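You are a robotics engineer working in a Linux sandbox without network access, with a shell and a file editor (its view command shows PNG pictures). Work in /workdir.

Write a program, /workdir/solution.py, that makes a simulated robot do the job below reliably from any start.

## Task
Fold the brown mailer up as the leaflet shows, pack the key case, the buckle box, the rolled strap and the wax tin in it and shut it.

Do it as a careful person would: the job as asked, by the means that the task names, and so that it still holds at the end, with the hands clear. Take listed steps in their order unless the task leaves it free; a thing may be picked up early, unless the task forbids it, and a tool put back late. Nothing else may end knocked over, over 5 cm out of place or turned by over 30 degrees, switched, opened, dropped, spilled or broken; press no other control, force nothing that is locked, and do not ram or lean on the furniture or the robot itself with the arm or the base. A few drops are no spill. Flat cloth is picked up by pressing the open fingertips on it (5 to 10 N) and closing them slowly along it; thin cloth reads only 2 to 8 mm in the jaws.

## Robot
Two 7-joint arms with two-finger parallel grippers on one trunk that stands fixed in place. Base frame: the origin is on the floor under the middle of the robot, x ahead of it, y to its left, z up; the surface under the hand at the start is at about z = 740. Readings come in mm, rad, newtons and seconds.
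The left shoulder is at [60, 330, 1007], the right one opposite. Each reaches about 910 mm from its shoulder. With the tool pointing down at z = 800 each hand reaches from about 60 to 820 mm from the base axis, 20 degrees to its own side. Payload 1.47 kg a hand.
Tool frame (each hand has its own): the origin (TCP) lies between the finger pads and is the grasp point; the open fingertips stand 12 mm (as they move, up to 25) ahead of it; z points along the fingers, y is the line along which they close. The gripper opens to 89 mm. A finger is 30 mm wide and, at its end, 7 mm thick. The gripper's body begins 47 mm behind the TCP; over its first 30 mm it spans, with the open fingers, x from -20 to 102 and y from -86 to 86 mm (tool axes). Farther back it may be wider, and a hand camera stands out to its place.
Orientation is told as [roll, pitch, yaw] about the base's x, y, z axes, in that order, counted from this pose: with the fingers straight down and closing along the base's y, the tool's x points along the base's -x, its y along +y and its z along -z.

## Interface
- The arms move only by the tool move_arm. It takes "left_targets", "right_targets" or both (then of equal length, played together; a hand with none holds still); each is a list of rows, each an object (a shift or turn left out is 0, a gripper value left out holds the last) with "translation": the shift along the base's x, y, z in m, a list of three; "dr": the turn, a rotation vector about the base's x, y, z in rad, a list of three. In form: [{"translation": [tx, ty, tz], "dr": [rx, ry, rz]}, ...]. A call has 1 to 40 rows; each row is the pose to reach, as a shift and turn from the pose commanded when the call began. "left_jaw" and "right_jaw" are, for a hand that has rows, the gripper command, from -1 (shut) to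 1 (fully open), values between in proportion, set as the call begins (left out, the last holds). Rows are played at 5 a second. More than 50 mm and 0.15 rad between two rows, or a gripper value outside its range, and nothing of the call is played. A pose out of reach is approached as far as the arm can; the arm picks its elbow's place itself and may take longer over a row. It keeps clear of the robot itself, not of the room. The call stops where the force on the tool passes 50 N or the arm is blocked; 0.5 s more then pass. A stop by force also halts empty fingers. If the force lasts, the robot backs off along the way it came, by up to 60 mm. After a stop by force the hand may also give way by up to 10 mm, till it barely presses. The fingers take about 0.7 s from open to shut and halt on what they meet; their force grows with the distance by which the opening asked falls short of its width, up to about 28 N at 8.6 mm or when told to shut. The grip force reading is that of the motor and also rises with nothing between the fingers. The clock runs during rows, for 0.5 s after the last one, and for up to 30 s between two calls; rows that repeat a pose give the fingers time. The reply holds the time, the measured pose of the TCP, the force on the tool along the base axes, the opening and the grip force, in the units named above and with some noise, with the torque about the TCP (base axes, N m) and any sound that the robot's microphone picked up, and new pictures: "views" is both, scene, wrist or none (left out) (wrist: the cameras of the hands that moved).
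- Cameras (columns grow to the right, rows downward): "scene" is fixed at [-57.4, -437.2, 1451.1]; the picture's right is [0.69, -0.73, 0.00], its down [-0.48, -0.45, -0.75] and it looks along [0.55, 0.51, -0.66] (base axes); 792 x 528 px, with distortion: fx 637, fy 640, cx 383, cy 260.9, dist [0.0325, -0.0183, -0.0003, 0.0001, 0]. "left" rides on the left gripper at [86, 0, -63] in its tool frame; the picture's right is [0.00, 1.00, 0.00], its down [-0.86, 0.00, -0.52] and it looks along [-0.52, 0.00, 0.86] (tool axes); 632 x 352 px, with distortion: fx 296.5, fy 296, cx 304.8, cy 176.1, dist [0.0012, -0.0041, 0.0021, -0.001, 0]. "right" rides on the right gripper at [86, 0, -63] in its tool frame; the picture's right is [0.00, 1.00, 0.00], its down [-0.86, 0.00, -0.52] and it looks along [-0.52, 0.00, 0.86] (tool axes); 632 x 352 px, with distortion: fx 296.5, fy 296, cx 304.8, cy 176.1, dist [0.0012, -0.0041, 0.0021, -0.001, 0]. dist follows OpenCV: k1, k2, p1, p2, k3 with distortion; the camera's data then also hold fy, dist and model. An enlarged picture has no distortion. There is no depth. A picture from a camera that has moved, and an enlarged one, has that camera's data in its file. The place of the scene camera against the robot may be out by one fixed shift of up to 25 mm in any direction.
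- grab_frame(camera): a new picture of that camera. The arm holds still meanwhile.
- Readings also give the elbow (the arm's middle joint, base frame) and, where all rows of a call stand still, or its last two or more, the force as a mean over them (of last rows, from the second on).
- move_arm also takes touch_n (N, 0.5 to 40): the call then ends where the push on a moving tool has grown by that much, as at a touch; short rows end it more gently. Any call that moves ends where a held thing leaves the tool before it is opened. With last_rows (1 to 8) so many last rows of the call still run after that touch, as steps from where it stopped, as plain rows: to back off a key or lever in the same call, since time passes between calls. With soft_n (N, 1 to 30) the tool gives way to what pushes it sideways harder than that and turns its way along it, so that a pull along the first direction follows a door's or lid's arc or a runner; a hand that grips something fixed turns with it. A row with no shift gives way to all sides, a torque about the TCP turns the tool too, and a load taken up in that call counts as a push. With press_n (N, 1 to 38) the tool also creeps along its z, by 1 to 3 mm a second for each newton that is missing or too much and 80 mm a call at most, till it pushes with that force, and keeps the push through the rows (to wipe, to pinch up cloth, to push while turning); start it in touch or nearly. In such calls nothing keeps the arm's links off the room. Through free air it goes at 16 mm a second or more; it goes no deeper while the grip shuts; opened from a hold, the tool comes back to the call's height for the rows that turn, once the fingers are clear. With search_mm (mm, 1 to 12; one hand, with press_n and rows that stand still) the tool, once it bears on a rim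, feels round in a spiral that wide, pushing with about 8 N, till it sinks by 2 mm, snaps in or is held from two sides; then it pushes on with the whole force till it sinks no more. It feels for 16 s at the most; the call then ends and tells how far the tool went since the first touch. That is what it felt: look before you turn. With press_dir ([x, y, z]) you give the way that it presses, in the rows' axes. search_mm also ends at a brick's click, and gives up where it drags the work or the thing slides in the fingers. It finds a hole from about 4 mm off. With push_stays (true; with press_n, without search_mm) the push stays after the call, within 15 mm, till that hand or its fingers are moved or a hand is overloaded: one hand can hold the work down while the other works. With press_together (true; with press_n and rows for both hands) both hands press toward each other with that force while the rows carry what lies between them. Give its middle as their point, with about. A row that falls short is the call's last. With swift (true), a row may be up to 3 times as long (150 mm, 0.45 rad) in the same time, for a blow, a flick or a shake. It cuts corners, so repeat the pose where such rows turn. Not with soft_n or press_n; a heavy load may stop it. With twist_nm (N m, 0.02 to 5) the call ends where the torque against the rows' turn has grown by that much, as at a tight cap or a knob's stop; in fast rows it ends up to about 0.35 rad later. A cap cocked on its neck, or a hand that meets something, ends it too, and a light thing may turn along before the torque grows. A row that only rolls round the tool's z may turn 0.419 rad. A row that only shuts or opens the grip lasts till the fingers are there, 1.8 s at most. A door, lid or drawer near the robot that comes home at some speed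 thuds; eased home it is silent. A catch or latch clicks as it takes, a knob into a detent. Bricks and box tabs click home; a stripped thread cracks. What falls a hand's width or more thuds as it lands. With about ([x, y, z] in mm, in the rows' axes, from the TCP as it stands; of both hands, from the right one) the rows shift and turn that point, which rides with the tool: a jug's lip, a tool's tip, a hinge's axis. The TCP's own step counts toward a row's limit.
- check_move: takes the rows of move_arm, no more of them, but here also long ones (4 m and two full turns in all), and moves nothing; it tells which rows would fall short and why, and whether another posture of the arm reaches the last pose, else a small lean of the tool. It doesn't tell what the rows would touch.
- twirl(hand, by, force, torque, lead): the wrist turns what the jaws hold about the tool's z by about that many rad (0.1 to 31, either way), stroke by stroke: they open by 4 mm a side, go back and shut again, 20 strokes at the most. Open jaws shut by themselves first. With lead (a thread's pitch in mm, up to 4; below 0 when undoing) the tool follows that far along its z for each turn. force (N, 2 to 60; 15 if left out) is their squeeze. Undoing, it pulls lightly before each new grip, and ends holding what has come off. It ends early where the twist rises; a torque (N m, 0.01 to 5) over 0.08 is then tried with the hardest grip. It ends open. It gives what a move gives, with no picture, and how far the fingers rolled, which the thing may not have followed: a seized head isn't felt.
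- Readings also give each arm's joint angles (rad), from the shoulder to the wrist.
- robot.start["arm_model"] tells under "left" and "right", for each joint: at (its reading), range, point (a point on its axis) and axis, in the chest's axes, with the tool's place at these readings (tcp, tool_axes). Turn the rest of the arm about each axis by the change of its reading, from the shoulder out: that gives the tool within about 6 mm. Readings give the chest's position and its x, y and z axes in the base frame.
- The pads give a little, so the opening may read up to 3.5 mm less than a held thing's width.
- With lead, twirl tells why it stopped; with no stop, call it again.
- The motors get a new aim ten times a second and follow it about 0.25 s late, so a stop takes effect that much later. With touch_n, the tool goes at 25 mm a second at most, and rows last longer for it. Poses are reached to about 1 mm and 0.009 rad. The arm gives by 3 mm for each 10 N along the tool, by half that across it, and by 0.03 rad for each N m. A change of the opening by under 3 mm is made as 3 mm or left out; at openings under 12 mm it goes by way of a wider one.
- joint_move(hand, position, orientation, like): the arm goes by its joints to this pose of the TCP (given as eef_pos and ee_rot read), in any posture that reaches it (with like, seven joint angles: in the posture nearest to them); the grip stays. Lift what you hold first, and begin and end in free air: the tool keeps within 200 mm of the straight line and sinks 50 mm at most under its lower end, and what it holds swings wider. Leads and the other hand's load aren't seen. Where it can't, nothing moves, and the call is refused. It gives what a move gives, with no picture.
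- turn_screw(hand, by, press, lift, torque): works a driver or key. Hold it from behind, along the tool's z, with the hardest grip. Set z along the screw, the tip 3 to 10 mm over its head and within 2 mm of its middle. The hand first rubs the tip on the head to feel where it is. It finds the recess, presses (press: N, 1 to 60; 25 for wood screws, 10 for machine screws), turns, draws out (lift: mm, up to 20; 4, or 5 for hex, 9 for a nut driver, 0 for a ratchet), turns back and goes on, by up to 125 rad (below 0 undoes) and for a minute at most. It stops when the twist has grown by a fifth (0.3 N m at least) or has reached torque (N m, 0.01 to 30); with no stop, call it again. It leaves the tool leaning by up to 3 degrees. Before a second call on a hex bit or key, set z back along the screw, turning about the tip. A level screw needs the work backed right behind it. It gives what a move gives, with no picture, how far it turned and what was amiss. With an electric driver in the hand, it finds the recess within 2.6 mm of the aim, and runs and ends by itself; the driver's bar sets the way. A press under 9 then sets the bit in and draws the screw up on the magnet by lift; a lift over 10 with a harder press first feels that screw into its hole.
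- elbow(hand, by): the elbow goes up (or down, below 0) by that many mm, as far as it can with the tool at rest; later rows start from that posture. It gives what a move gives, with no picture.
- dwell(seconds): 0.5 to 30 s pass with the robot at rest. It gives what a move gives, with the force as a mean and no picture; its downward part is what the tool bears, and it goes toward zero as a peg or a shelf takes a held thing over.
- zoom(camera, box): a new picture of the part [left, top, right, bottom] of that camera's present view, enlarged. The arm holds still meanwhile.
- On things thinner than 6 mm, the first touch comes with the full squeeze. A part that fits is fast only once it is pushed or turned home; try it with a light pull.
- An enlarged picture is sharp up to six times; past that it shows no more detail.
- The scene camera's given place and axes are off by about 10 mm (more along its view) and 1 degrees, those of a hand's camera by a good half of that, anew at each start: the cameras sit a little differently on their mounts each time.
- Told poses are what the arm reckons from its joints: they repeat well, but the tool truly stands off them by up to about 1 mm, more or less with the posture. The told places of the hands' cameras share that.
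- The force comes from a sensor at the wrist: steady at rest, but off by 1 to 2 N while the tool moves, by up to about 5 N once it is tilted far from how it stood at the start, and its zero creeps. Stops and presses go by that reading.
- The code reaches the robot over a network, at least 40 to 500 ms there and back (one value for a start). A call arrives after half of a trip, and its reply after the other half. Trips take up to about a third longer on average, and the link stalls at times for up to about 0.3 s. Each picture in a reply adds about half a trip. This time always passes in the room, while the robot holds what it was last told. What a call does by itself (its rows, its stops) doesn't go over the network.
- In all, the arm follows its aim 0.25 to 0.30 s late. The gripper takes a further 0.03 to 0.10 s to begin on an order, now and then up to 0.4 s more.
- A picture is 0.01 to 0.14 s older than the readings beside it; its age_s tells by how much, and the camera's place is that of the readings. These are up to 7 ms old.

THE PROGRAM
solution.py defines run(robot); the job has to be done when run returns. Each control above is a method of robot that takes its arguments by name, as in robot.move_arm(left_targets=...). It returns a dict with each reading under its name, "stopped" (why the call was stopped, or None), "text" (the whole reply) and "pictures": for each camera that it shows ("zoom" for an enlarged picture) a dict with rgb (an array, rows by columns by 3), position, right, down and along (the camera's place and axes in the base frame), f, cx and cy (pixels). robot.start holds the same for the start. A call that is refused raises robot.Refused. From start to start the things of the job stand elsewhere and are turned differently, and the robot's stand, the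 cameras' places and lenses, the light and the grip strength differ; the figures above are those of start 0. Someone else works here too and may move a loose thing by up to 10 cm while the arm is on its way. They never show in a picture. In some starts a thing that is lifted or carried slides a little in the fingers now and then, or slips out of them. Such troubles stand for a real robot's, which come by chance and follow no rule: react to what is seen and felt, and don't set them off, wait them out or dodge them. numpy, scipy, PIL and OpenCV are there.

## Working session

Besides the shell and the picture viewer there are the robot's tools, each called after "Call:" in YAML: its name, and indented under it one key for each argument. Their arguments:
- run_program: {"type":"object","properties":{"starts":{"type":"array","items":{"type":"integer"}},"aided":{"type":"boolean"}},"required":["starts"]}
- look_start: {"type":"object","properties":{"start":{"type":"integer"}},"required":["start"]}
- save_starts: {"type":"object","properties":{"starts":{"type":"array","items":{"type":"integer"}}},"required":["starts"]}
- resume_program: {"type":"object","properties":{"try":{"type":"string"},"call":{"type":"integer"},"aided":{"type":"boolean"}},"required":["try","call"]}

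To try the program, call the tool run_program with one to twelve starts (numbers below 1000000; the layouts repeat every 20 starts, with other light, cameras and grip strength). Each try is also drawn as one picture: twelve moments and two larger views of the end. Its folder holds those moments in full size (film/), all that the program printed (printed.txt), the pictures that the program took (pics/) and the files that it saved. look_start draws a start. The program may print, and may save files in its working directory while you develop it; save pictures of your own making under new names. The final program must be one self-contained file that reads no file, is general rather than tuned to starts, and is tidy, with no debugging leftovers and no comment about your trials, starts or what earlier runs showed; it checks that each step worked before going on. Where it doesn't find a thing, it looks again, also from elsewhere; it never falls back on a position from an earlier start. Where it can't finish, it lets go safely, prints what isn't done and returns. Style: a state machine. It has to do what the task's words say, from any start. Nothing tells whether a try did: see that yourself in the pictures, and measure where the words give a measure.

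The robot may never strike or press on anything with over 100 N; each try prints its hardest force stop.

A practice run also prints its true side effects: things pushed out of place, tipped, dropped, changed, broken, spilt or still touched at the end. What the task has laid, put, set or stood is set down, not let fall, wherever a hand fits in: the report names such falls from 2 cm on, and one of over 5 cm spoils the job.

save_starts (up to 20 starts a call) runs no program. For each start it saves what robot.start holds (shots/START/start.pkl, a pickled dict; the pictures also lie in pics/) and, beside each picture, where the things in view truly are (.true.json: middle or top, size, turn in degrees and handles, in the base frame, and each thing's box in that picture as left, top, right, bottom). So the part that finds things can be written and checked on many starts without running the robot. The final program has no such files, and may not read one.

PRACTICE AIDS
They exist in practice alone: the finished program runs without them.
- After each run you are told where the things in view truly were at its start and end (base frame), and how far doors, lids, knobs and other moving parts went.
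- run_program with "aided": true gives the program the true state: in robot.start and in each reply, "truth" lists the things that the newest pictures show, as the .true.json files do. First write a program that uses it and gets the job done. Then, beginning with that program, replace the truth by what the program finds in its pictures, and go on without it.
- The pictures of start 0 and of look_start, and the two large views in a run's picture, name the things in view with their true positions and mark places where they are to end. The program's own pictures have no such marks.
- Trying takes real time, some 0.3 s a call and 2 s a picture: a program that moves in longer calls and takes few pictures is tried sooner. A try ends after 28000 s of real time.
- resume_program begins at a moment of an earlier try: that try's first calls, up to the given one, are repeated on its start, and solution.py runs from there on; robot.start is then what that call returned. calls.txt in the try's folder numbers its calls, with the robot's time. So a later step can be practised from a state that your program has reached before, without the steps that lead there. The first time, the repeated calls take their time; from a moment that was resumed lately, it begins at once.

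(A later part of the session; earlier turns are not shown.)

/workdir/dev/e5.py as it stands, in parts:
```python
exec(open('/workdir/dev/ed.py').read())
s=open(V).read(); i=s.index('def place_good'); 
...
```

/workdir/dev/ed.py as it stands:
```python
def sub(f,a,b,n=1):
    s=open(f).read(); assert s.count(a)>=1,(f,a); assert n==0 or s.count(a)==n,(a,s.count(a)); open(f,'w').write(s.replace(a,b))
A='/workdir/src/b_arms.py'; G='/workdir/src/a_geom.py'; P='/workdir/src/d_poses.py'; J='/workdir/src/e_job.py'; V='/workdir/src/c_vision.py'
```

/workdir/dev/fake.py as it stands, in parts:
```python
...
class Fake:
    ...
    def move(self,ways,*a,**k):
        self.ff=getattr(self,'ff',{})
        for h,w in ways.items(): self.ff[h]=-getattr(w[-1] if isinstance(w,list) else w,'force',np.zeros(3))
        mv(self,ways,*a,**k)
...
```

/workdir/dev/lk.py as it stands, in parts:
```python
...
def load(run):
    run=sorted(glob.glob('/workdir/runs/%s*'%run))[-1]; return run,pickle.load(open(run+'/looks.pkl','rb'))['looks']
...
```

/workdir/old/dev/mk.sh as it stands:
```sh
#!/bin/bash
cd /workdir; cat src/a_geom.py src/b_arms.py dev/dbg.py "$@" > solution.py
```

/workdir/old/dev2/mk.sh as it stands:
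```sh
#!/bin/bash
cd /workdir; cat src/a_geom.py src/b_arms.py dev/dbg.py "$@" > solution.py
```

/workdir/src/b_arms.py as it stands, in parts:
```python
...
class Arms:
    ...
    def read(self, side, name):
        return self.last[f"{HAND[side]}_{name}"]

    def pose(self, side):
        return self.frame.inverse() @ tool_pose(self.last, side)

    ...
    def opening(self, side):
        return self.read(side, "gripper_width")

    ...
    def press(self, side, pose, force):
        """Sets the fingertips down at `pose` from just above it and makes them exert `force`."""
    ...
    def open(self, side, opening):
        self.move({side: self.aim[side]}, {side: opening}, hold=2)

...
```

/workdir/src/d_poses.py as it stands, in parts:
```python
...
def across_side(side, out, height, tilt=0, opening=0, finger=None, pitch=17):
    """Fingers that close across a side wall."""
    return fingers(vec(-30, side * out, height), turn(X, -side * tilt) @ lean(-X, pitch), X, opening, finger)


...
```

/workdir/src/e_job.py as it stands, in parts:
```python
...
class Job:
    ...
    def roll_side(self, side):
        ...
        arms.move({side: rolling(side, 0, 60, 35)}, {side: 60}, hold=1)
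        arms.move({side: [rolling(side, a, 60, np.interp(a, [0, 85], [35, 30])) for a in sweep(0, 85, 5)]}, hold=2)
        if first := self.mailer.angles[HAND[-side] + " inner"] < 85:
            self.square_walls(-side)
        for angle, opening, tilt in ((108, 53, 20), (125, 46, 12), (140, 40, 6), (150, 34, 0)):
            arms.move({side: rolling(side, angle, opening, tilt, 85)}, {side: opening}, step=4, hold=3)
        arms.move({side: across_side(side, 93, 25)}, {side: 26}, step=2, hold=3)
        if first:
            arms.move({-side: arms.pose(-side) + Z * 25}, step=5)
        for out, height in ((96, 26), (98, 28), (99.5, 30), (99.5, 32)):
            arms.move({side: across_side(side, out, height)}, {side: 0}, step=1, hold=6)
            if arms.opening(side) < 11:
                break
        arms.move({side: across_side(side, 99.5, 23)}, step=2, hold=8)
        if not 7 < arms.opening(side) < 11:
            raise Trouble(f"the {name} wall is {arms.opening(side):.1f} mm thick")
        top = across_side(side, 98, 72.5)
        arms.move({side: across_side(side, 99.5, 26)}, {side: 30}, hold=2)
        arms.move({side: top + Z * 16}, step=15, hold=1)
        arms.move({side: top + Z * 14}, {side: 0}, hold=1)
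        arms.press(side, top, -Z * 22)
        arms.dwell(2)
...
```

```bash
cd /workdir; cat runs/069_start82/printed.txt | head -50; echo ------; cat runs/069_start87/printed.txt | head -50; echo; cat dev/lg.py; cat dev/view.py | head -80; cat dev/dbg.py; cat dev/main.py; cat dev/mk.sh; cat dev/res.py
```

```text
[290] roll the left side in: the left wall is 15.9 mm thick
[381] place it for packing: the lid crease did not fold
end check the box call 585 t 1102 shorts []
------
[289] roll the left side in: the left wall is 16.0 mm thick
[506] fold the tuck: the mailer is not as expected
[523] place it for packing: the mailer is not as expected
end recover call 523 t 1056 shorts []

# lg.py RUN a b : print log entries in the true box frame
import sys,pickle,glob
exec(open('/workdir/dev/view.py').read().split("if __name__")[0])
run=sorted(glob.glob('/workdir/runs/%s*'%sys.argv[1]))[-1]; log={e['n']:e for e in pickle.load(open(run+'/log.pkl','rb'))}
for n in range(int(sys.argv[2]),int(sys.argv[3])+1):
    if n not in log: continue
    e=log[n]; F,H=state(e)
    print(n,e['what'],'t%.1f'%e['t'],np.array(e['box']['centre']),e['box']['yaw']+90,*[f"{h} tip{T(vec(0,0,tip_reach(w)))} w{w:.1f} f{np.array(e[k+'_force'])@F.R}" for h,k,(T,w,c) in zip('LR',('left','right'),H)],e.get('stopped') or '')
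import sys,glob,pickle
from PIL import Image
exec(open('/workdir/src/a_geom.py').read()); exec(open('/workdir/dev/dbg.py').read())
def boxmesh(lo,hi,T=Pose()):
    c=np.array([[x,y,z] for x in(lo[0],hi[0]) for y in(lo[1],hi[1]) for z in(lo[2],hi[2])],float)
    return [T(c[list(f)]) for f in((0,1,3,2),(4,6,7,5),(0,4,5,1),(2,3,7,6),(0,2,6,4),(1,5,7,3))]
def bar(a,b,hx,hy):
    z=unit(b-a); y=unit(np.cross(z,X)) if abs(z[0])<.9 else Y; x=np.cross(y,z)
    return (vec(-hx,-hy,0),vec(hx,hy,np.linalg.norm(b-a)),Pose(a,np.column_stack([x,y,z])))
def handboxes(w):
    t=tip_reach(w); B={}
    ky=np.interp(w,[0,30,60,89],[46,62,74,80]); kz=np.interp(w,[0,30,60,89],[-52,-57,-65,-78])
    for s in(1,-1):
        f=lambda a,b:(min(s*a,s*b),max(s*a,s*b))
        y=f(w/2,w/2+7); B['plate%d'%s]=(vec(-15.5,y[0],t-42),vec(15.5,y[1],t),Pose())
        y=f(w/2+7,w/2+13); B['rib%d'%s]=(vec(-8.5,y[0],t-46),vec(8.5,y[1],t-8),Pose())
        B['link%d'%s]=bar(vec(0,s*(w/2+9),t-46),vec(0,s*ky,kz),9,8)
        B['knuck%d'%s]=bar(vec(0,s*ky,kz+5),vec(0,s*35,-88),9,8)
        B['inlink%d'%s]=bar(vec(0,s*(w/2+9),t-46),vec(0,s*20,-72),17,7)
    B['palm']=(vec(-22,-30,-80),vec(22,30,-50),Pose())
    B['body']=(vec(-37,-48,-150),vec(37,48,-80),Pose())
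    B['blackbox']=(vec(-60,-25,-140),vec(-30,25,-80),Pose())
    B['camera']=bar(vec(86,0,-63),vec(99,0,-85),21,21)
    B['bracket']=bar(vec(90,0,-85),vec(35,0,-125),10,10)
    B['wrist']=(vec(-42,-42,-300),vec(42,42,-150),Pose())
    return B
def panelpts(name,ang,d=4):
    o=np.array(PANELS[name][3],float); lo=o.min(0); hi=o.max(0)
    G=np.stack(np.meshgrid(np.arange(lo[0],hi[0],d),np.arange(lo[1],hi[1],d)),-1).reshape(-1,2)
    G=G[[cv2.pointPolygonTest(o.astype(np.float32),tuple(map(float,g)),False)>=0 for g in G]]
    E=np.concatenate([np.linspace(a,b,int(np.linalg.norm(b-a)/2)+2) for a,b in zip(o,np.roll(o,-1,0))])
    P=np.concatenate([G,E]); return np.c_[P,np.full(len(P),1.5)]
_pp={}
def sdf(P,b):
    q=b[2].inverse()(P); d=np.abs(q-(b[0]+b[1])/2)-(b[1]-b[0])/2
    return np.linalg.norm(np.maximum(d,0),axis=1)+np.minimum(d.max(1),0)
def near(T,w,ang,lim=8):
    out=[]; B=handboxes(w); Ti=T.inverse()
    for n in PANELS:
        if n not in _pp: _pp[n]=panelpts(n,ang)
        P=(Ti@folded(n,ang))(_pp[n]); ds={k:sdf(P,b).min()-1.5 for k,b in B.items()}
        for k,d in ds.items():
            if d<lim: out.append((round(d,1),k,n))
    for k,b in B.items():
        z=min(f[:,2].min() for f in boxmesh(b[0],b[1],T@b[2]))
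        if z<lim: out.append((round(z,1),k,'table'))
    return sorted(out)
def handgap(T1,w1,T2,w2):
    best=(1e9,)
    for k,b in handboxes(w1).items():
        g=np.stack(np.meshgrid(*[np.linspace(b[0][i],b[1][i],5) for i in range(3)]),-1).reshape(-1,3); P=(T2.inverse()@T1@b[2])(g)
        for k2,b2 in handboxes(w2).items(): best=min(best,(round(sdf(P,b2).min(),1),k,k2))
    return best
def render(ang,hands,views=('front','side','top'),S=420,s=1.0,at=(0,0,80),floor=Pose(),items=()):
    F=[]
    for n,(p,_,_,o) in PANELS.items():
        T=floor@folded(n,ang); o=np.array(o,float); col=(200,160,110) if 'ear' not in n else (225,140,80)
        if 'inner' in n or 'top' in n: col=(215,195,110)
        for z in(0,3): F.append((T(np.c_[o,np.full(len(o),z)]),col))
        for a,b in zip(o,np.roll(o,-1,0)): F.append((T([[*a,0],[*b,0],[*b,3],[*a,3]]),(120,90,50)))
    for T,w,col in hands:
        for k,b in handboxes(w).items(): F+=[(f,col) for f in boxmesh(b[0],b[1],T@b[2])]
    for T,sz in items: F+=[(f,(220,60,60)) for f in boxmesh(-sz/2,sz/2,T)]
    out=[]
    for v in views:
        r,u={'front':(-Y,Z),'side':(X,Z),'top':(-Y,X),'iso':(unit(vec(.6,-.8,0)),unit(vec(.45,.34,.8))),'iso2':(unit(vec(-.6,-.8,0)),unit(vec(.45,-.34,.8)))}[v]; u=unit(u-(u@r)*r); d=np.cross(u,r)
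        im=np.full((S,S,3),245,np.uint8); zb=np.full((S,S),1e9)
        for P,col in F:
            q=P-np.array(at,float); uv=np.c_[S/2+s*q@r,S/2-s*q@u]; dep=q@d
            n=np.cross(P-P.mean(0),np.roll(P,-1,0)-P.mean(0)).sum(0); n/=np.linalg.norm(n)+1e-9
            if abs(n@d)<1e-3: continue
            x0,y0=np.clip(np.floor(uv.min(0)).astype(int),0,S); x1,y1=np.clip(np.ceil(uv.max(0)).astype(int)+1,0,S)
            if x1<=x0 or y1<=y0: continue
            m=np.zeros((y1-y0,x1-x0),np.uint8); pp=np.round((uv-[x0,y0])*8).astype(np.int32); cv2.fillPoly(m,[pp],1,shift=3); cv2.polylines(m,[pp],True,2,shift=3)
            yy,xx=np.mgrid[y0:y1,x0:x1]; z=dep[0]-((xx-uv[0,0])/s*(n@r)-(yy-uv[0,1])/s*(n@u))/(n@d); z=np.clip(z,dep.min(),dep.max())
            k=(m>0)&(z<zb[y0:y1,x0:x1]); zb[y0:y1,x0:x1][k]=z[k]; sh=.65+.35*abs(n@unit(vec(.3,.5,.8)))
            im[y0:y1,x0:x1][k]=np.array(col)*sh; im[y0:y1,x0:x1][k&(m==2)]=np.array(col)*.45
        if v in('front','side'): y=int(S/2+s*at[2]); cv2.line(im,(0,y),(S,y),(0,120,0),1)
        cv2.putText(im,v,(4,S-6),0,.4,(0,0,0),1); out.append(im)
    return np.hstack(out)

# ---- development aids
import pickle, time, traceback
np.set_printoptions(precision=1, suppress=True, linewidth=200)
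def trace(*a):
    with open('trace.txt','a') as f: print(*a,file=f)
def tname(n):
    n=n.replace('brown mailer ','')
    if n in('front wall','back wall'): return n.split()[0]
    if 'tuck' in n: return 'tuck'
    return n.replace(' lid wing',' wing').replace(' outer wall',' outer').replace(' wall top',' top').replace(' inner wall',' inner')
def abbr(k): return ''.join(w[0] for w in k.split()).upper() if ' ' in k else k
class Spy:
    """wraps the robot, logs every call"""
    def __init__(s,robot,n=0):
        s.r=robot; s.start=robot.start; s.Refused=robot.Refused; s.log=[]; s.ang={}; s.box=None; s.things={}; s.n=n; s.tag=''; s.line=(0,); s.job=None; s.t=0; s.shorts=[]
        s.note(robot.start,'start')
    def dump(s): pickle.dump(s.log,open('log.pkl','wb'))
    def note(s,r,what):
        old=dict(s.things)
        for t in r.get('truth',[]):
            if t['name']=='brown mailer': s.box=t
            elif 'now' in t: s.ang[tname(t['name'])]=t['now']
            else: s.things[t['name']]=t
        for k,t in s.things.items():
            if k in old and 'centre' in t and np.abs(np.subtract(t['centre'],old[k]['centre'])).max()>3 and not(s.job and s.job.held==k): trace('   MOVED',k,old[k]['centre'],'->',t['centre'],t.get('yaw'),t.get('tilt'))
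        if 'left_eef_pos' not in r: return
        s.t=r['t']; j=s.job
        e={k:v for k,v in r.items() if k not in('pictures','truth','arm_model')}; e.update(ang=dict(s.ang),box=s.box,things=dict(s.things),n=s.n,tag=s.tag,what=what,belief=(j.mailer.place,j.mailer.angles) if j and j.mailer else None)
        s.log.append(e)
        if s.n%25==0: s.dump()
        M=j.arms.frame.R if j else np.eye(3)
        f=lambda h:' '.join('%.0f'%v for v in np.array(r.get(h+'_mean force',r[h+'_force']))@M)
        prev=s.log[-2]['ang'] if len(s.log)>1 else {}
        ch=' '.join(f"{abbr(k)}={v:.0f}" for k,v in s.ang.items() if abs(v-prev.get(k,0))>1.5)
        bx=f"({s.box['centre'][0]:.0f},{s.box['centre'][1]:.0f},{s.box['centre'][2]-741.5:.0f}) {s.box['yaw']+90:.0f}/{s.box['tilt']}" if s.box else ''
        ex=[l for l in r['text'].split('\n') if any(k in l for k in('out of reach','sound','heard','click','thud'))]
        if any('out of reach' in e for e in ex): s.shorts.append((s.n,s.tag))
        line=(ch,bx,[np.round(np.array(r[h+'_force'])/3).tolist()+[round(r[h+'_gripper_width']/2)] for h in('left','right')]); same=line[1:]==s.line[1:] and not ch; s.line=line
        if not same or ex or r.get('stopped'):
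            trace(f"{s.n} t{r['t']:.0f} L[{f('left')}]w{r['left_gripper_width']:.0f} R[{f('right')}]w{r['right_gripper_width']:.0f} {bx} {ch}",*(['STOP',r['stopped'][:90]] if r.get('stopped') else []),*[e.replace('out of reach, approached as far as the arm can','SHORT')[:170] for e in ex])
    def place(s): return vec(s.box['centre'][0],s.box['centre'][1],(s.box['yaw']+270)%360-180)
    def __getattr__(s,name):
        f=getattr(s.r,name)
        def g(**k):
            s.n+=1
            r=f(**k)
            if name!='check_move': s.note(r,name)
            return r
        return g

GUIDE=False; RESUME=None; STOP=None; GIVEUP=3
class Quit(Exception): pass
class DevJob(Job):
    def __init__(s,robot):
        Job.__init__(s,robot); robot.job=s; s.looks=[]; s.snaps=[]; s.troubles=0; s.shot=[]
    def snap(s):
        P=lambda p:(p.p.tolist(),p.R.tolist())
        return dict(n=s.robot.n,tag=s.robot.tag,mounts={k:v.tolist() for k,v in s.mounts.items()},mailer=s.mailer and (s.mailer.place.tolist(),{k:float(v) for k,v in s.mailer.angles.items()}),unseen={k:float(v) for k,v in s.unseen.items()},
            places=[s.places[id(k)].tolist() if id(k) in s.places else None for k in (FOR_WALLS,FOR_SIDES,FOR_LID)],goods={k:P(v) for k,v in s.goods.items()},packed=sorted(s.packed),checked=sorted(s.checked),board=list(map(float,s.board)))
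    def restore(s,d):
        s.mounts={k:np.array(v) for k,v in d['mounts'].items()}; s.adopt(Mailer(*d['mailer'])); s.unseen=d['unseen']; s.places={id(k):np.array(v) for k,v in zip((FOR_WALLS,FOR_SIDES,FOR_LID),d['places']) if v}
        s.goods={k:Pose(v[0],np.array(v[1])) for k,v in d['goods'].items()}; s.packed=set(d['packed']); s.checked=set(d['checked']); s.board=np.array(d['board'])
        s.room=Room.__new__(Room); s.room.clear,s.room.inland,s.room.free=[cv2.resize(np.array(a,np.float32),TableMap.SHAPE[::-1]) for a in d['room']]
    def save(s):
        s.robot.dump(); pickle.dump(dict(looks=s.looks,snaps=s.snaps,room=s.room and (s.room.clear,s.room.inland,s.room.free*1.0)),open('looks.pkl','wb'))
    def wrap(s,name,f):
        def g():
            s.robot.tag=name; s.snaps.append(s.snap()); s.save(); trace(f'== {name} at call {s.robot.n} t{s.robot.t:.0f}')
            if name==STOP or s.troubles>=GIVEUP: raise Quit()
            try: f()
            except (Trouble,s.robot.Refused) as e: s.troubles+=1; trace('!! ',repr(e)); print(f'[{s.robot.n}] ',end=''); raise
        return g
    def states(s): return {k:(s.wrap(k,f),met) for k,(f,met) in Job.states(s).items()}
    def recover(s): s.wrap('recover',lambda:Job.recover(s))()
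    def view(s,name):
        v=Job.view(s,name); v.n=s.robot.n; s.shot.append((s.robot.n,name)); s.lastviews=(getattr(s,'lastviews',[])+[v])[-2:]
        s.looks.append(dict(kind='view',n=s.robot.n,name=name,tag=s.robot.tag,things=dict(s.robot.things),held=s.held,mount=v.mount,tool=(tool_pose(s.arms.last,RIGHT).p,tool_pose(s.arms.last,RIGHT).R)))
        return v
    def judged(s,f,kind,views=None):
        r=s.robot; before=s.mailer; unseen=dict(s.unseen); s.shot=[(v.n,v.name) for v in views or []]; t=time.process_time(); err=None
        try: f()
        except Trouble as e: err=e
        dt=time.process_time()-t; m=s.mailer
        s.looks.append(dict(kind=kind,shots=list(s.shot),tag=r.tag,before=before and (before.place,before.angles),unseen=unseen,after=m and (m.place,m.angles),truth=r.box and (r.place(),dict(r.ang)),mounts=dict(s.mounts),err=str(err)))
        if m is not None:
            msg=f'   {kind} {m.place} misfit {m.misfit(views or s.lastviews):.3f} {dt:.1f}s'
            if r.box:
                d=m.place-r.place(); bad={abbr(k):(round(v),round(r.ang[k])) for k,v in m.angles.items() if abs(v-r.ang.get(k,v))>4}
                msg+=f' err {d} {bad or ""}'
                if GUIDE and (err or np.abs(d[:2]).max()>2.5 or abs(d[2])>1.2):
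                    msg+=f' GUIDED {err}'; print(r.n,r.tag,msg); s.adopt(Mailer(r.place(),{**m.angles,**r.ang})); s.unseen={}; err=None
            trace(msg)
        if err: raise err
    def look(s,views): s.judged(lambda:Job.look(s,views),'look',views)
    def measure(s): s.judged(lambda:Job.measure(s),'measure')
    def survey(s): s.judged(lambda:Job.survey(s),'survey')
    def goal_frame(s,st):
        r=Job.goal_frame(s,st); trace('   goal',r[0]); return r
_fg=fit_good
def fit_good(good,views,guess,*a):
    p,sh=_fg(good,views,guess,*a); name=[k for k,g in GOODS.items() if g is good][0]; t=SPY.things.get(name)
    if a and a[0] in((4,0,4,0),(8,8,0,4)) or a and a[0]==(4,4,0,4) and views[0].camera.p[2]<1050: trace(f'   good {name} {p.p} {p.yaw:.1f} share {sh:.2f} moved {p.p-guess.p}',*(['err',p(Z*good.rims[-1][0]/2)-t['centre'],'%.1f'%((p.yaw-t['yaw']+90)%180-90)] if t else []))
    return p,sh
def run(robot):
    global SPY
    robot=SPY=Spy(robot,RESUME['n'] if RESUME else 0); job=DevJob(robot)
    if RESUME: job.restore(RESUME)
    try: job.run()
    except Quit: pass
    finally:
        job.save(); print('end',robot.tag,'call',robot.n,'t',round(robot.t),'shorts',robot.shorts)
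#!/bin/bash
# mk.sh final | mk.sh [VAR=value ...]
cd /workdir; S="src/a_geom.py src/b_arms.py src/c_vision.py src/d_poses.py src/e_job.py"
if [ "$1" = final ]; then cat $S src/f_main.py > solution.py; else cat $S dev/dbg.py dev/main.py > solution.py; for a in "$@"; do echo "$a" >> solution.py; done; fi
# res.py RUN 'state name' [k-th] -> prints call number, appends RESUME to solution.py
import sys,pickle,glob,cv2,numpy as np
run=sorted(glob.glob('/workdir/runs/%s*'%sys.argv[1]))[-1]; D=pickle.load(open(run+'/looks.pkl','rb'))
d=[s for s in D['snaps'] if sys.argv[2] in s['tag']][int(sys.argv[3]) if len(sys.argv)>3 else 0]
d['room']=[np.round(cv2.resize(a,(80,60),interpolation=cv2.INTER_AREA)).astype(int).tolist() for a in D['room']]
open('/workdir/solution.py','a').write('RESUME=%r\n'%d); print(run.split('/')[-1],'call',d['n'],d['tag'])
```

```bash
cd /workdir; grep -n "roll the left" runs/069_start8[127]/trace.txt | head; sed -n 1,5p runs/069_start82/trace.txt; wc -l runs/069_start82/trace.txt; ls runs/069_start82
```

```text
runs/069_start81/trace.txt:136:== roll the left side in at call 251 t554
runs/069_start82/trace.txt:137:== roll the left side in at call 254 t504
runs/069_start87/trace.txt:133:== roll the left side in at call 253 t535
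0 t0 L[0 0 0]w89 R[0 0 0]w89 (426,134,-0) 19/0 
== survey the table at call 0 t0
   survey [426.1 135.2  19.5] misfit 0.001 3.9s err [0.1 1.2 0.5] 
== place the blank at call 23 t37
   look [425.8 134.9  19.5] misfit 0.001 0.2s err [-0.2  0.9  0.5] 
324 runs/069_start82/trace.txt
calls.txt
film
film.png
log.pkl
looks.pkl
pics
printed.txt
solution.py
trace.txt
```

```bash
cd /workdir; for s in 82 87 81; do echo "--- $s"; awk '/== roll the left/{p=1} /== (tip|roll the right)/{if(p)exit} p' runs/069_start$s/trace.txt | cut -c1-220; done
```

```text
--- 82
== roll the left side in at call 254 t504
   look [469.7 209.3  17.6] misfit 0.001 0.7s err [-1.3  1.3 -0.4] 
264 t524 L[0 0 0]w0 R[0 -0 0]w0 (471,208,-0) 18/0 
   look [469.3 210.1  17.7] misfit 0.000 0.9s err [-1.7  2.1 -0.3] {'LFE': (85, 80)}
269 t529 L[-0 0 0]w0 R[-2 -1 21]w0 (471,208,-0) 18/0 
270 t530 L[-0 0 0]w0 R[1 0 25]w0 (471,208,-0) 18/0 
271 t536 L[0 1 0]w0 R[1 0 25]w0 (471,208,-0) 18/0 front=82 LFE=88 LI=7 LT=7 LO=80
272 t536 L[-0 1 0]w60 R[1 0 25]w0 (471,208,-0) 18/0 LI=5 LT=6 LO=82
273 t541 L[0 2 3]w60 R[1 0 25]w0 (471,208,-0) 18/0 LFE=100 LBE=99 LI=40 LT=39 LO=92
274 t543 L[0 1 2]w60 R[0 -0 0]w0 (471,208,-0) 18/0 
275 t545 L[-0 1 2]w60 R[0 0 0]w0 (471,208,-0) 18/0 LFE=98
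276 t547 L[-0 2 2]w60 R[1 0 4]w0 (471,208,-0) 18/0 front=86
277 t548 L[-0 1 2]w60 R[0 0 0]w0 (471,207,-0) 18/0 LFE=92
278 t550 L[-0 1 2]w60 R[0 0 0]w0 (471,207,-0) 18/0 LFE=90
279 t553 L[0 0 2]w60 R[-1 -1 4]w0 (471,207,-0) 18/0 LBE=90
280 t555 L[1 0 2]w54 R[-1 -0 3]w0 (471,207,-0) 18/0 LI=49 LT=59
281 t557 L[0 -0 2]w46 R[-1 -0 3]w0 (472,208,-0) 18/0 LT=79
282 t559 L[0 -1 1]w40 R[-1 -0 3]w0 (472,208,-0) 18/0 LI=50 LT=93
283 t560 L[1 -2 1]w35 R[-0 0 3]w0 (472,209,-0) 17/0 LI=55 LT=97
284 t562 L[1 -1 2]w26 R[-0 1 3]w0 (473,211,-0) 17/0 LI=60
285 t564 L[0 -0 1]w26 R[0 -0 0]w0 (472,211,-0) 17/0 
286 t566 L[0 -1 3]w22 R[0 0 -0]w0 (473,211,0) 17/0 LI=74 LT=90
287 t569 L[-0 0 1]w20 R[0 0 0]w0 (473,212,2) 17/1 LI=82 LT=85
288 t571 L[-0 1 0]w19 R[0 0 0]w0 (472,214,2) 17/1 LI=86 LT=81
289 t573 L[-0 0 -0]w17 R[0 0 0]w0 (472,213,2) 17/2 LI=92 LT=78
290 t576 L[-5 3 15]w16 R[0 0 -0]w0 (473,212,-0) 17/0 LI=97 LT=74
!!  Trouble('the left wall is 15.9 mm thick')
== recover at call 290 t576
291 t578 L[-0 0 -0]w10 R[0 0 0]w0 (475,210,0) 17/0 LI=110 LT=70
292 t580 L[-0 0 -0]w22 R[0 0 0]w0 (475,210,-0) 17/0 LI=107 LT=72
   measure [473.6 211.4  17.4] misfit 0.002 5.2s err [-1.4  1.4  0.4] {'lid': (16, 0), 'LFE': (85, 90), 'LBE': (82, 90), 'LT': (88, 72), 'LI': (92, 107), 'RFE': (86, 81), 'RBE': (81, 77), 'RW': (6, 0)}
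--- 87
== roll the left side in at call 253 t535
   look [466.  213.2  18.6] misfit 0.001 0.7s err [-0.   1.2 -0.4] {'LFE': (86, 80)}
263 t555 L[-1 1 0]w0 R[0 0 -0]w0 (466,212,-0) 19/0 
   look [465.8 213.8  18.6] misfit 0.000 0.9s err [-0.2  1.8 -0.4] {'LFE': (88, 80), 'RFE': (85, 80)}
268 t561 L[-0 1 1]w0 R[-1 -0 20]w0 (466,212,-0) 19/0 
269 t562 L[-0 1 1]w0 R[0 -0 24]w0 (466,212,-0) 19/0 
270 t568 L[-1 1 1]w0 R[-0 -0 25]w0 (466,212,-0) 19/0 LO=81 LT=7 LI=6 LFE=88 front=83
271 t570 L[-1 1 0]w60 R[-0 -0 24]w0 (466,212,-0) 19/0 LO=82
272 t574 L[1 2 4]w60 R[-0 -0 24]w0 (466,212,-0) 19/0 LBE=99 LO=92 LT=39 LI=40 LFE=101
273 t576 L[1 1 3]w60 R[-0 0 -0]w0 (466,212,-0) 19/0 
274 t578 L[0 1 3]w60 R[0 0 0]w0 (466,212,-0) 19/0 LFE=98
275 t580 L[1 2 3]w60 R[1 0 3]w0 (466,212,-0) 19/0 front=84
276 t582 L[1 1 3]w60 R[0 0 -1]w0 (466,211,-0) 19/0 LFE=95
277 t584 L[0 1 2]w60 R[0 0 -0]w0 (466,211,-0) 19/0 LFE=91
278 t587 L[0 1 2]w60 R[-1 0 3]w0 (466,211,-0) 19/0 LBE=90
279 t589 L[0 0 3]w54 R[-1 0 3]w0 (466,211,-0) 19/0 LT=59 LI=49
280 t591 L[1 -0 3]w46 R[-1 0 3]w0 (467,212,-0) 19/0 LT=77
281 t593 L[0 -0 2]w40 R[-1 0 3]w0 (467,212,-0) 19/0 LT=92
282 t594 L[-0 -1 2]w34 R[0 1 3]w0 (467,215,-0) 19/0 RBE=76 LI=57
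283 t596 L[0 2 4]w27 R[0 1 3]w0 (467,215,-0) 18/0 LT=97 LI=60
284 t598 L[0 2 4]w27 R[0 0 -0]w0 (467,214,-0) 18/0 
285 t601 L[-0 -1 4]w21 R[0 0 -0]w0 (468,213,-0) 18/0 LT=89 LI=76
286 t604 L[0 1 2]w20 R[0 0 -0]w0 (466,215,0) 18/1 LT=85 LI=81
287 t607 L[0 0 1]w18 R[0 0 -0]w0 (465,216,2) 18/1 LT=79 LI=90
288 t609 L[0 0 1]w16 R[0 0 -0]w0 (465,215,2) 18/2 LT=75 LI=96
289 t612 L[-5 3 15]w16 R[0 0 -0]w0 (466,214,-0) 18/0 LT=74 LI=98
!!  Trouble('the left wall is 16.0 mm thick')
== recover at call 289 t612
290 t614 L[0 0 0]w9 R[0 0 -0]w0 (468,212,0) 18/0 LT=70 LI=110
291 t616 L[-0 0 0]w22 R[0 0 -0]w0 (467,212,-0) 18/0 
   measure [467.6 212.5  18.5] misfit 0.007 5.7s err [0.6 0.5 0.5] {'lid': (18, 3), 'LBE': (83, 90), 'LW': (8, 1), 'LT': (88, 70), 'LI': (92, 109), 'RFE': (85, 78), 'RBE': (81, 76), 'RW': (7, 0)}
--- 81
== roll the left side in at call 251 t554
   look [470.8 209.1  18.5] misfit 0.001 0.6s err [0.8 1.1 0.5] {'LFE': (87, 79)}
261 t573 L[1 -1 -0]w0 R[0 0 0]w0 (470,208,-0) 18/0 
   look [470.4 209.8  18.4] misfit 0.000 0.8s err [0.4 1.8 0.4] {'LFE': (88, 79), 'RFE': (86, 80)}
266 t579 L[1 -1 -0]w0 R[-3 -1 22]w0 (471,208,-0) 18/0 
267 t580 L[1 -1 -0]w0 R[2 1 23]w0 (471,208,-0) 18/0 
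268 t585 L[1 -0 -1]w0 R[1 1 23]w0 (471,208,-0) 18/0 front=82 LFE=88 LO=80 LT=7 LI=7
269 t586 L[1 -1 -1]w60 R[1 1 24]w0 (471,208,-0) 18/0 LO=82 LT=5 LI=5
270 t591 L[0 1 3]w60 R[1 1 23]w0 (471,208,-0) 18/0 LFE=102 LO=92 LT=38 LI=41 LBE=99
271 t593 L[1 -1 2]w60 R[0 1 0]w0 (471,208,-0) 18/0 LFE=100
272 t595 L[1 -1 2]w60 R[-0 1 -0]w0 (471,207,-0) 18/0 LFE=96
273 t597 L[1 0 2]w60 R[1 1 4]w0 (471,207,-0) 18/0 front=85
274 t598 L[1 -0 2]w60 R[0 1 -0]w0 (471,207,-0) 18/0 LFE=93
275 t600 L[1 -1 2]w60 R[0 1 0]w0 (471,207,-0) 18/0 LFE=90
276 t604 L[1 -1 1]w60 R[-2 0 5]w0 (471,207,-0) 18/0 LBE=90
277 t606 L[1 -1 2]w54 R[-2 0 5]w0 (472,207,-0) 19/0 LT=58 LI=50
278 t608 L[1 -1 1]w46 R[-1 0 4]w0 (472,207,-0) 19/0 LO=88 LT=79
279 t610 L[1 -2 1]w40 R[-1 1 4]w0 (472,208,-0) 18/0 LT=90 LI=54
280 t611 L[0 -2 0]w34 R[-0 1 4]w0 (472,209,-0) 18/0 LT=95 LI=58
281 t613 L[1 -1 2]w26 R[-0 1 4]w0 (473,210,-0) 18/0 LT=98 LI=61
282 t615 L[0 -1 1]w26 R[0 1 -0]w0 (472,210,-0) 18/0 
283 t618 L[0 -2 3]w20 R[0 1 -0]w0 (474,209,-0) 18/0 LT=83 LI=84
284 t620 L[-0 -1 -1]w9 R[0 1 -0]w0 (474,209,2) 19/0 LT=70 LI=110
285 t623 L[-5 1 13]w9 R[0 1 -0]w0 (475,209,-0) 19/0 
286 t624 L[-0 -1 -0]w30 R[0 1 -0]w0 (475,210,-0) 19/0 LI=107
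288 t627 L[-0 -1 -0]w0 R[0 1 -0]w0 (475,210,-0) 19/0 
290 t630 L[0 -1 14]w0 R[0 1 0]w0 (475,210,-0) 19/0 LT=80 LI=99 heard: click, click
291 t631 L[-1 -0 21]w0 R[0 1 0]w0 (475,210,-0) 19/0 LT=87 LI=93
293 t636 L[-0 -1 -0]w0 R[0 1 0]w0 (474,210,-0) 19/0 
294 t638 L[0 -1 -0]w0 R[0 1 -0]w0 (474,210,-0) 19/0 front=88
```

```bash
cd /workdir; cat > dev/t52.py <<'E'
import glob,pickle,numpy as np
for run in sorted(glob.glob('runs/06[29]_*')):
    log=pickle.load(open(run+'/log.pkl','rb'))
    for side in('left','right'):
        L=[e for e in log if e['tag']==f'roll the {side} side in']
        w=[e[side+'_gripper_width'] for e in L]
        try: i=[k for k,x in enumerate(w) if 25<x<28][-1]
        except IndexError: continue
        out=[]
        for e in L[i+1:]:
            if e[side+'_gripper_width']>28: break
            out.append('%.0f(%.0f,z%.0f)'%(e[side+'_gripper_width'],e[side+'_force'][2],e['box']['centre'][2]-741.5))
        print(run[5:],side,'grip %.1f'%max(e[side+'_finger_force'] for e in L),*out)
E
python3 dev/t52.py
```

```text
062_start60 right grip 26.2 21(3,z-0) 10(4,z-0) 10(11,z-0)
062_start61 left grip 25.7 25(2,z-0) 20(4,z0) 9(-1,z0) 10(12,z0)
062_start61 right grip 28.1 20(1,z0) 10(2,z-0) 9(8,z-0)
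062_start64 left grip 24.9 25(2,z-0) 20(3,z0) 9(-0,z0) 10(14,z0)
062_start64 right grip 28.0 9(5,z-0) 9(8,z-0)
062_start67 right grip 28.1 10(5,z-0) 10(8,z-0)
062_start68 left grip 21.9 25(2,z-0) 18(3,z-0) 9(-1,z0) 10(13,z-0)
062_start68 right grip 23.3 21(-0,z0) 10(0,z-0) 10(8,z-0)
062_start72 left grip 23.8 16(3,z-0) 9(-1,z2) 9(12,z-0)
062_start72 right grip 28.5 10(6,z-0) 10(9,z-0)
062_start73 left grip 20.9 21(4,z-0) 19(2,z2) 17(1,z2) 9(-0,z6) 9(11,z0)
062_start73 right grip 24.7 21(3,z-0) 10(2,z-0) 10(9,z-0)
062_start74 left grip 25.8 17(3,z0) 9(-1,z0) 9(10,z0)
062_start74 right grip 28.3 10(4,z-0) 10(7,z-0)
062_start75 left grip 22.8 20(2,z0) 10(-1,z2) 10(10,z-0)
062_start75 right grip 23.4 21(2,z-0) 10(2,z-0) 10(10,z-0)
062_start76 left grip 22.8 9(0,z-0) 9(8,z0)
062_start76 right grip 28.3 10(5,z-0) 10(9,z-0)
062_start77 left grip 22.3 20(3,z0) 9(-0,z0) 10(17,z-0)
062_start77 right grip 23.9 22(1,z-0) 9(2,z-0) 9(10,z-0)
069_start81 left grip 23.0 20(3,z-0) 9(-1,z2) 9(13,z-0)
069_start81 right grip 23.1 21(2,z-0) 9(3,z-0) 9(10,z-0)
069_start82 left grip 20.1 22(3,z0) 20(1,z2) 19(0,z2) 17(-0,z2) 16(15,z-0)
069_start82 right grip 20.0 21(2,z-0) 9(2,z-0) 10(9,z-0)
069_start83 left grip 26.3 9(1,z0) 9(10,z0)
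069_start83 right grip 24.6 22(2,z-0) 9(3,z-0) 9(12,z-0)
069_start85 right grip 24.8 10(4,z-0) 9(8,z-0)
069_start86 right grip 27.9 9(3,z-0) 9(7,z-0)
069_start87 left grip 17.6 21(4,z-0) 20(2,z0) 18(1,z2) 16(1,z2) 16(15,z-0)
069_start90 right grip 28.2 20(0,z0) 9(0,z-0) 9(9,z-0)
069_start98 left grip 23.6 20(4,z-0) 18(2,z0) 9(-0,z2) 9(13,z-0)
069_start99 right grip 28.0 20(2,z-0) 9(2,z-0) 9(9,z-0)
```

```bash
cd /workdir; cat > dev/t53.py <<'E'
import glob,pickle,numpy as np
for run in sorted(glob.glob('runs/06[29]_*')):
    log=pickle.load(open(run+'/log.pkl','rb'))
    print(run[5:],*['%s %.1f/%.1f'%(s,np.median([e[s+'_finger_force'] for e in log if 2<e[s+'_gripper_width']<4.5] or [0]),max(e[s+'_finger_force'] for e in log)) for s in('left','right')])
E
python3 dev/t53.py; python3 dev/lg.py 069_start87 282 291 | cut -c1-220; python3 dev/view.py run=069_start87 282 285 289 | cut -c1-400
```

```text
062_start60 left 23.0/26.1 right 23.0/26.3
062_start61 left 24.9/25.7 right 25.1/28.6
062_start64 left 24.7/25.2 right 24.9/28.5
062_start67 left 0.0/23.2 right 25.0/28.4
062_start68 left 24.9/25.3 right 25.1/28.4
062_start69 left 0.0/23.1 right 25.0/25.1
062_start72 left 24.9/25.3 right 24.9/28.6
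062_start73 left 20.7/21.2 right 21.1/24.7
062_start74 left 24.9/25.8 right 24.7/28.3
062_start75 left 24.9/25.7 right 24.9/28.3
062_start76 left 24.7/25.0 right 24.9/28.3
062_start77 left 24.9/25.5 right 24.9/28.5
069_start81 left 24.9/25.6 right 24.9/28.2
069_start82 left 17.1/20.1 right 17.0/20.5
069_start83 left 25.0/26.3 right 24.9/28.2
069_start85 left 22.1/22.8 right 22.0/25.5
069_start86 left 25.0/27.9 right 24.9/28.1
069_start87 left 17.1/19.5 right 17.1/20.1
069_start89 left 0.0/23.2 right 25.2/25.3
069_start90 left 25.1/25.7 right 25.1/28.7
069_start98 left 24.9/25.8 right 24.9/28.2
069_start99 left 24.9/25.6 right 25.0/28.5
282 move_arm t594.4 [467. 215. 741.] 19.0 L tip[-30.1  91.6  29. ] w34.4 f[-0.8 -0.8  1.4] R tip[  20.2 -106.8   55.6] w0.0 f[0.3 0.6 2.7] 
283 move_arm t596.1 [467. 215. 741.] 18.0 L tip[-31.   91.9  25.8] w26.8 f[0.4 1.9 3.9] R tip[  21.9 -106.4   55.5] w0.0 f[0.1 0.5 2.8] 
284 move_arm t598.0 [467. 214. 741.] 18.0 L tip[-31.   92.6  25.6] w26.8 f[0.3 1.8 3.9] R tip[  22.1 -105.5   81. ] w0.0 f[ 0.   0.1 -0.2] 
285 move_arm t600.9 [468. 213. 741.] 18.0 L tip[-30.9  95.5  25.3] w21.2 f[-0.3 -0.6  4.4] R tip[  21.4 -104.2   80.9] w0.0 f[ 0.1  0.2 -0.3] 
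286 move_arm t603.5 [466. 215. 742.] 18.0 L tip[-30.2  96.2  27.5] w20.0 f[0.1 1.3 1.9] R tip[  22.8 -106.8   80.9] w0.0 f[-0.1  0.1 -0.4] 
287 move_arm t606.8 [465. 216. 743.] 18.0 L tip[-31.1  96.1  29.5] w17.6 f[0.6 0.1 1.1] R tip[  23.4 -108.    80.8] w0.0 f[ 0.2  0.2 -0.3] 
288 move_arm t609.1 [465. 215. 744.] 18.0 L tip[-30.7  97.   31.9] w16.0 f[0.1 0.2 0.9] R tip[  23.7 -107.1   80.8] w0.0 f[-0.   0.3 -0.3] 
289 move_arm t612.4 [466. 214. 741.] 18.0 L tip[-30.1  98.1  26.3] w16.0 f[-5.4  3.1 15.1] R tip[  22.9 -105.8   81. ] w0.0 f[0.2 0.3 0. ] 
290 move_arm t614.2 [468. 212. 742.] 18.0 L tip[-31.9 100.1  27. ] w9.2 f[-0.   0.3  0. ] R tip[  21.6 -103.3   81. ] w0.0 f[ 0.2  0.3 -0.1] 
291 move_arm t615.7 [467. 212. 741.] 18.0 L tip[-31.   99.9  26.6] w21.6 f[0.  0.4 0.5] R tip[  22.5 -103.6   81. ] w0.0 f[0.2 0.3 0. ] 
282 roll the left side in {'back': 69.2, 'lid': 3.7, 'right back ear': 76.5, 'left back ear': 89.5, 'right outer': 17.0, 'left wing': 1.2, 'left outer': 88.7, 'left top': 92.9, 'left inner': 57.4, 'left front ear': 89.6, 'front': 84.5, 'right front ear': 78.5}
   L tip [-30.1  91.6  29. ] [(-1.2, 'plate1', 'left inner'), (2.8, 'plate-1', 'left outer'), (2.8, 'plate-1', 'left top')]
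   R tip [  20.2 -106.8   55.6] [(-3.0, 'plate-1', 'right back ear'), (0.5, 'rib-1', 'right back ear'), (0.9, 'plate1', 'right back ear')]
   gap (np.float64(77.7), 'knuck1', 'blackbox')
285 roll the left side in {'back': 69.2, 'lid': 3.7, 'right back ear': 76.4, 'left back ear': 89.4, 'right outer': 17.1, 'left wing': 1.2, 'left outer': 89.0, 'left top': 89.0, 'left inner': 75.5, 'left front ear': 89.5, 'front': 85.9, 'right front ear': 78.5}
   L tip [-30.9  95.5  25.3] [(-1.6, 'plate1', 'left inner'), (0.6, 'plate-1', 'left outer'), (0.7, 'plate-1', 'left top'), (2.5, 'inlink-1', 'left outer'), (2.5, 'inlink-1', 'left top')]
   R tip [  21.4 -104.2   80.9] []
   gap (np.float64(93.4), 'body', 'blackbox')
289 roll the left side in {'back': 69.2, 'lid': 3.7, 'right back ear': 76.4, 'left back ear': 90.3, 'right outer': 17.6, 'left wing': 1.2, 'left outer': 89.8, 'left top': 73.7, 'left inner': 97.8, 'left front ear': 89.6, 'front': 85.9, 'right front ear': 78.5}
   L tip [-30.1  98.1  26.3] [(-1.6, 'plate1', 'left inner'), (1.1, 'plate-1', 'left outer'), (1.2, 'plate-1', 'left top'), (3.3, 'inlink-1', 'left outer'), (3.3, 'inlink-1', 'left top')]
   R tip [  22.9 -105.8   81. ] []
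   gap (np.float64(96.4), 'body', 'blackbox')
```

```bash
cd /workdir; cat > /tmp/e.py <<'E'
exec(open('/workdir/dev/ed.py').read())
sub(J,'''            arms.move({-side: arms.pose(-side) + Z * 25}, step=5)
        for out, height in ((96, 26), (98, 28), (99.5, 30), (99.5, 32)):
            arms.move({side: across_side(side, out, height)}, {side: 0}, step=1, hold=6)
            if arms.opening(side) < 11:
                break
''','''            arms.move({-side: [arms.pose(-side) + Z * 30, floor + Z * 80, floor + Z * 14]}, step=15)
            arms.press(-side, floor, -Z * 25)
        for out, height in ((96, 26), (98, 29), *((99.5, 33), (99.5, 22)) * 4):  # stroking it helps the wall along
            arms.move({side: across_side(side, out, height)}, {side: 0}, step=1, hold=6)
            if arms.opening(side) < 11:
                break
''')
E
python3 /tmp/e.py; dev/mk.sh "STOP='place it for packing'"; python3 dev/res.py 069_start87 'roll the left'
```

```text
069_start87 call 253 roll the left side in
```

Call:
resume_program:
  try: "069_start87"
  call: 253
  aided: true

```text
start 87: the program ran to its end; ended at 731 s after 101 calls; force stops 0; side effects: none; picture: runs/070_start87/film.png
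truly, at the start (base frame, mm): brown mailer middle [381.0, 316.0, 741.0], turned -76.0 degrees; key case middle [564.0, -195.0, 758.0], turned -159.0 degrees; brown mailer inside top [385.0, 317.0, 743.0], turned -76.0 degrees; buckle box middle [533.0, -109.0, 759.0], turned -159.0 degrees; rolled strap middle [442.0, -143.0, 759.0], turned -159.0 degrees; wax tin middle [470.0, -231.0, 758.0], turned -159.0 degrees; brown mailer back wall middle [474.0, 338.0, 741.0], turned to -0.0 degrees (shut 90.0, open 0.0); brown mailer lid middle [565.0, 361.0, 741.0], turned to 0.0 degrees (shut 90.0, open 0.0); spares board middle [505.0, -162.0, 744.0], turned -159.0 degrees; brown mailer right back ear middle [503.0, 213.0, 741.0], turned to 0.0 degrees (shut 90.0, open 0.0); brown mailer right lid wing middle [593.0, 249.0, 741.0], turned to 0.0 degrees (shut 90.0, open 0.0); brown mailer left back ear middle [442.0, 463.0, 741.0], turned to 0.0 degrees (shut 90.0, open 0.0); brown mailer right outer wall middle [413.0, 185.0, 741.0], turned to 0.0 degrees (shut 90.0, open 0.0); brown mailer left lid wing middle [539.0, 473.0, 741.0], turned to 0.0 degrees (shut 90.0, open 0.0); brown mailer tuck flap middle [653.0, 382.0, 741.0], turned to -0.0 degrees (shut 90.0, open 0.0); brown mailer right wall top middle [421.0, 151.0, 741.0], turned to 0.0 degrees (shut 90.0, open 0.0)
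truly, at the end (base frame, mm): brown mailer middle [467.0, 213.0, 741.0], turned -71.0 degrees; key case middle [564.0, -195.0, 758.0], turned -159.0 degrees; brown mailer inside top [471.0, 215.0, 743.0], turned -71.0 degrees; buckle box middle [533.0, -109.0, 759.0], turned -159.0 degrees; rolled strap middle [442.0, -143.0, 759.0], turned -159.0 degrees; wax tin middle [470.0, -231.0, 758.0], turned -159.0 degrees; brown mailer left wall top middle [434.0, 308.0, 805.0], turned to 89.2 degrees (shut 90.0, open 0.0); brown mailer left lid wing middle [497.0, 346.0, 868.0], turned to 1.0 degrees (shut 90.0, open 0.0); brown mailer left inner wall middle [435.0, 305.0, 774.0], turned to 90.1 degrees (shut 90.0, open 0.0); brown mailer lid middle [535.0, 237.0, 867.0], turned to -6.0 degrees (shut 90.0, open 0.0); brown mailer left outer wall middle [433.0, 311.0, 773.0], turned to 89.6 degrees (shut 90.0, open 0.0); brown mailer right wall top middle [499.0, 119.0, 805.0], turned to 87.6 degrees (shut 90.0, open 0.0); brown mailer left front ear middle [401.0, 297.0, 772.0], turned to 89.6 degrees (shut 90.0, open 0.0); brown mailer left back ear middle [468.0, 320.0, 772.0], turned to 89.6 degrees (shut 90.0, open 0.0); brown mailer right lid wing middle [572.0, 128.0, 868.0], turned to 0.0 degrees (shut 90.0, open 0.0); brown mailer front wall middle [406.0, 192.0, 773.0], turned to 89.4 degrees (shut 90.0, open 0.0)
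truly, parts that move: brown mailer back wall turns from 90 (shut) to 0 (open) degrees: -0 at the start, -0 to 100.3 on the way, 89.3 at the end; brown mailer lid turns from 90 (shut) to 0 (open) degrees: 0 at the start, -18 to 15.5 on the way, -6 at the end; brown mailer right back ear turns from 90 (shut) to 0 (open) degrees: 0 at the start, -0.8 to 139.4 on the way, 89.6 at the end; brown mailer right lid wing turns from 90 (shut) to 0 (open) degrees: 0 at the start, 0 to 0 on the way, 0 at the end; brown mailer left back ear turns from 90 (shut) to 0 (open) degrees: 0 at the start, -0.8 to 139.3 on the way, 89.6 at the end; brown mailer right outer wall turns from 90 (shut) to 0 (open) degrees: 0 at the start, 0 to 90.4 on the way, 89.6 at the end; brown mailer left lid wing turns from 90 (shut) to 0 (open) degrees: 0 at the start, 0 to 6.3 on the way, 1 at the end; brown mailer tuck flap turns from 90 (shut) to 0 (open) degrees: -0 at the start, -1.4 to -0 on the way, -1.4 at the end
end place it for packing call 354 t 731 shorts []
```

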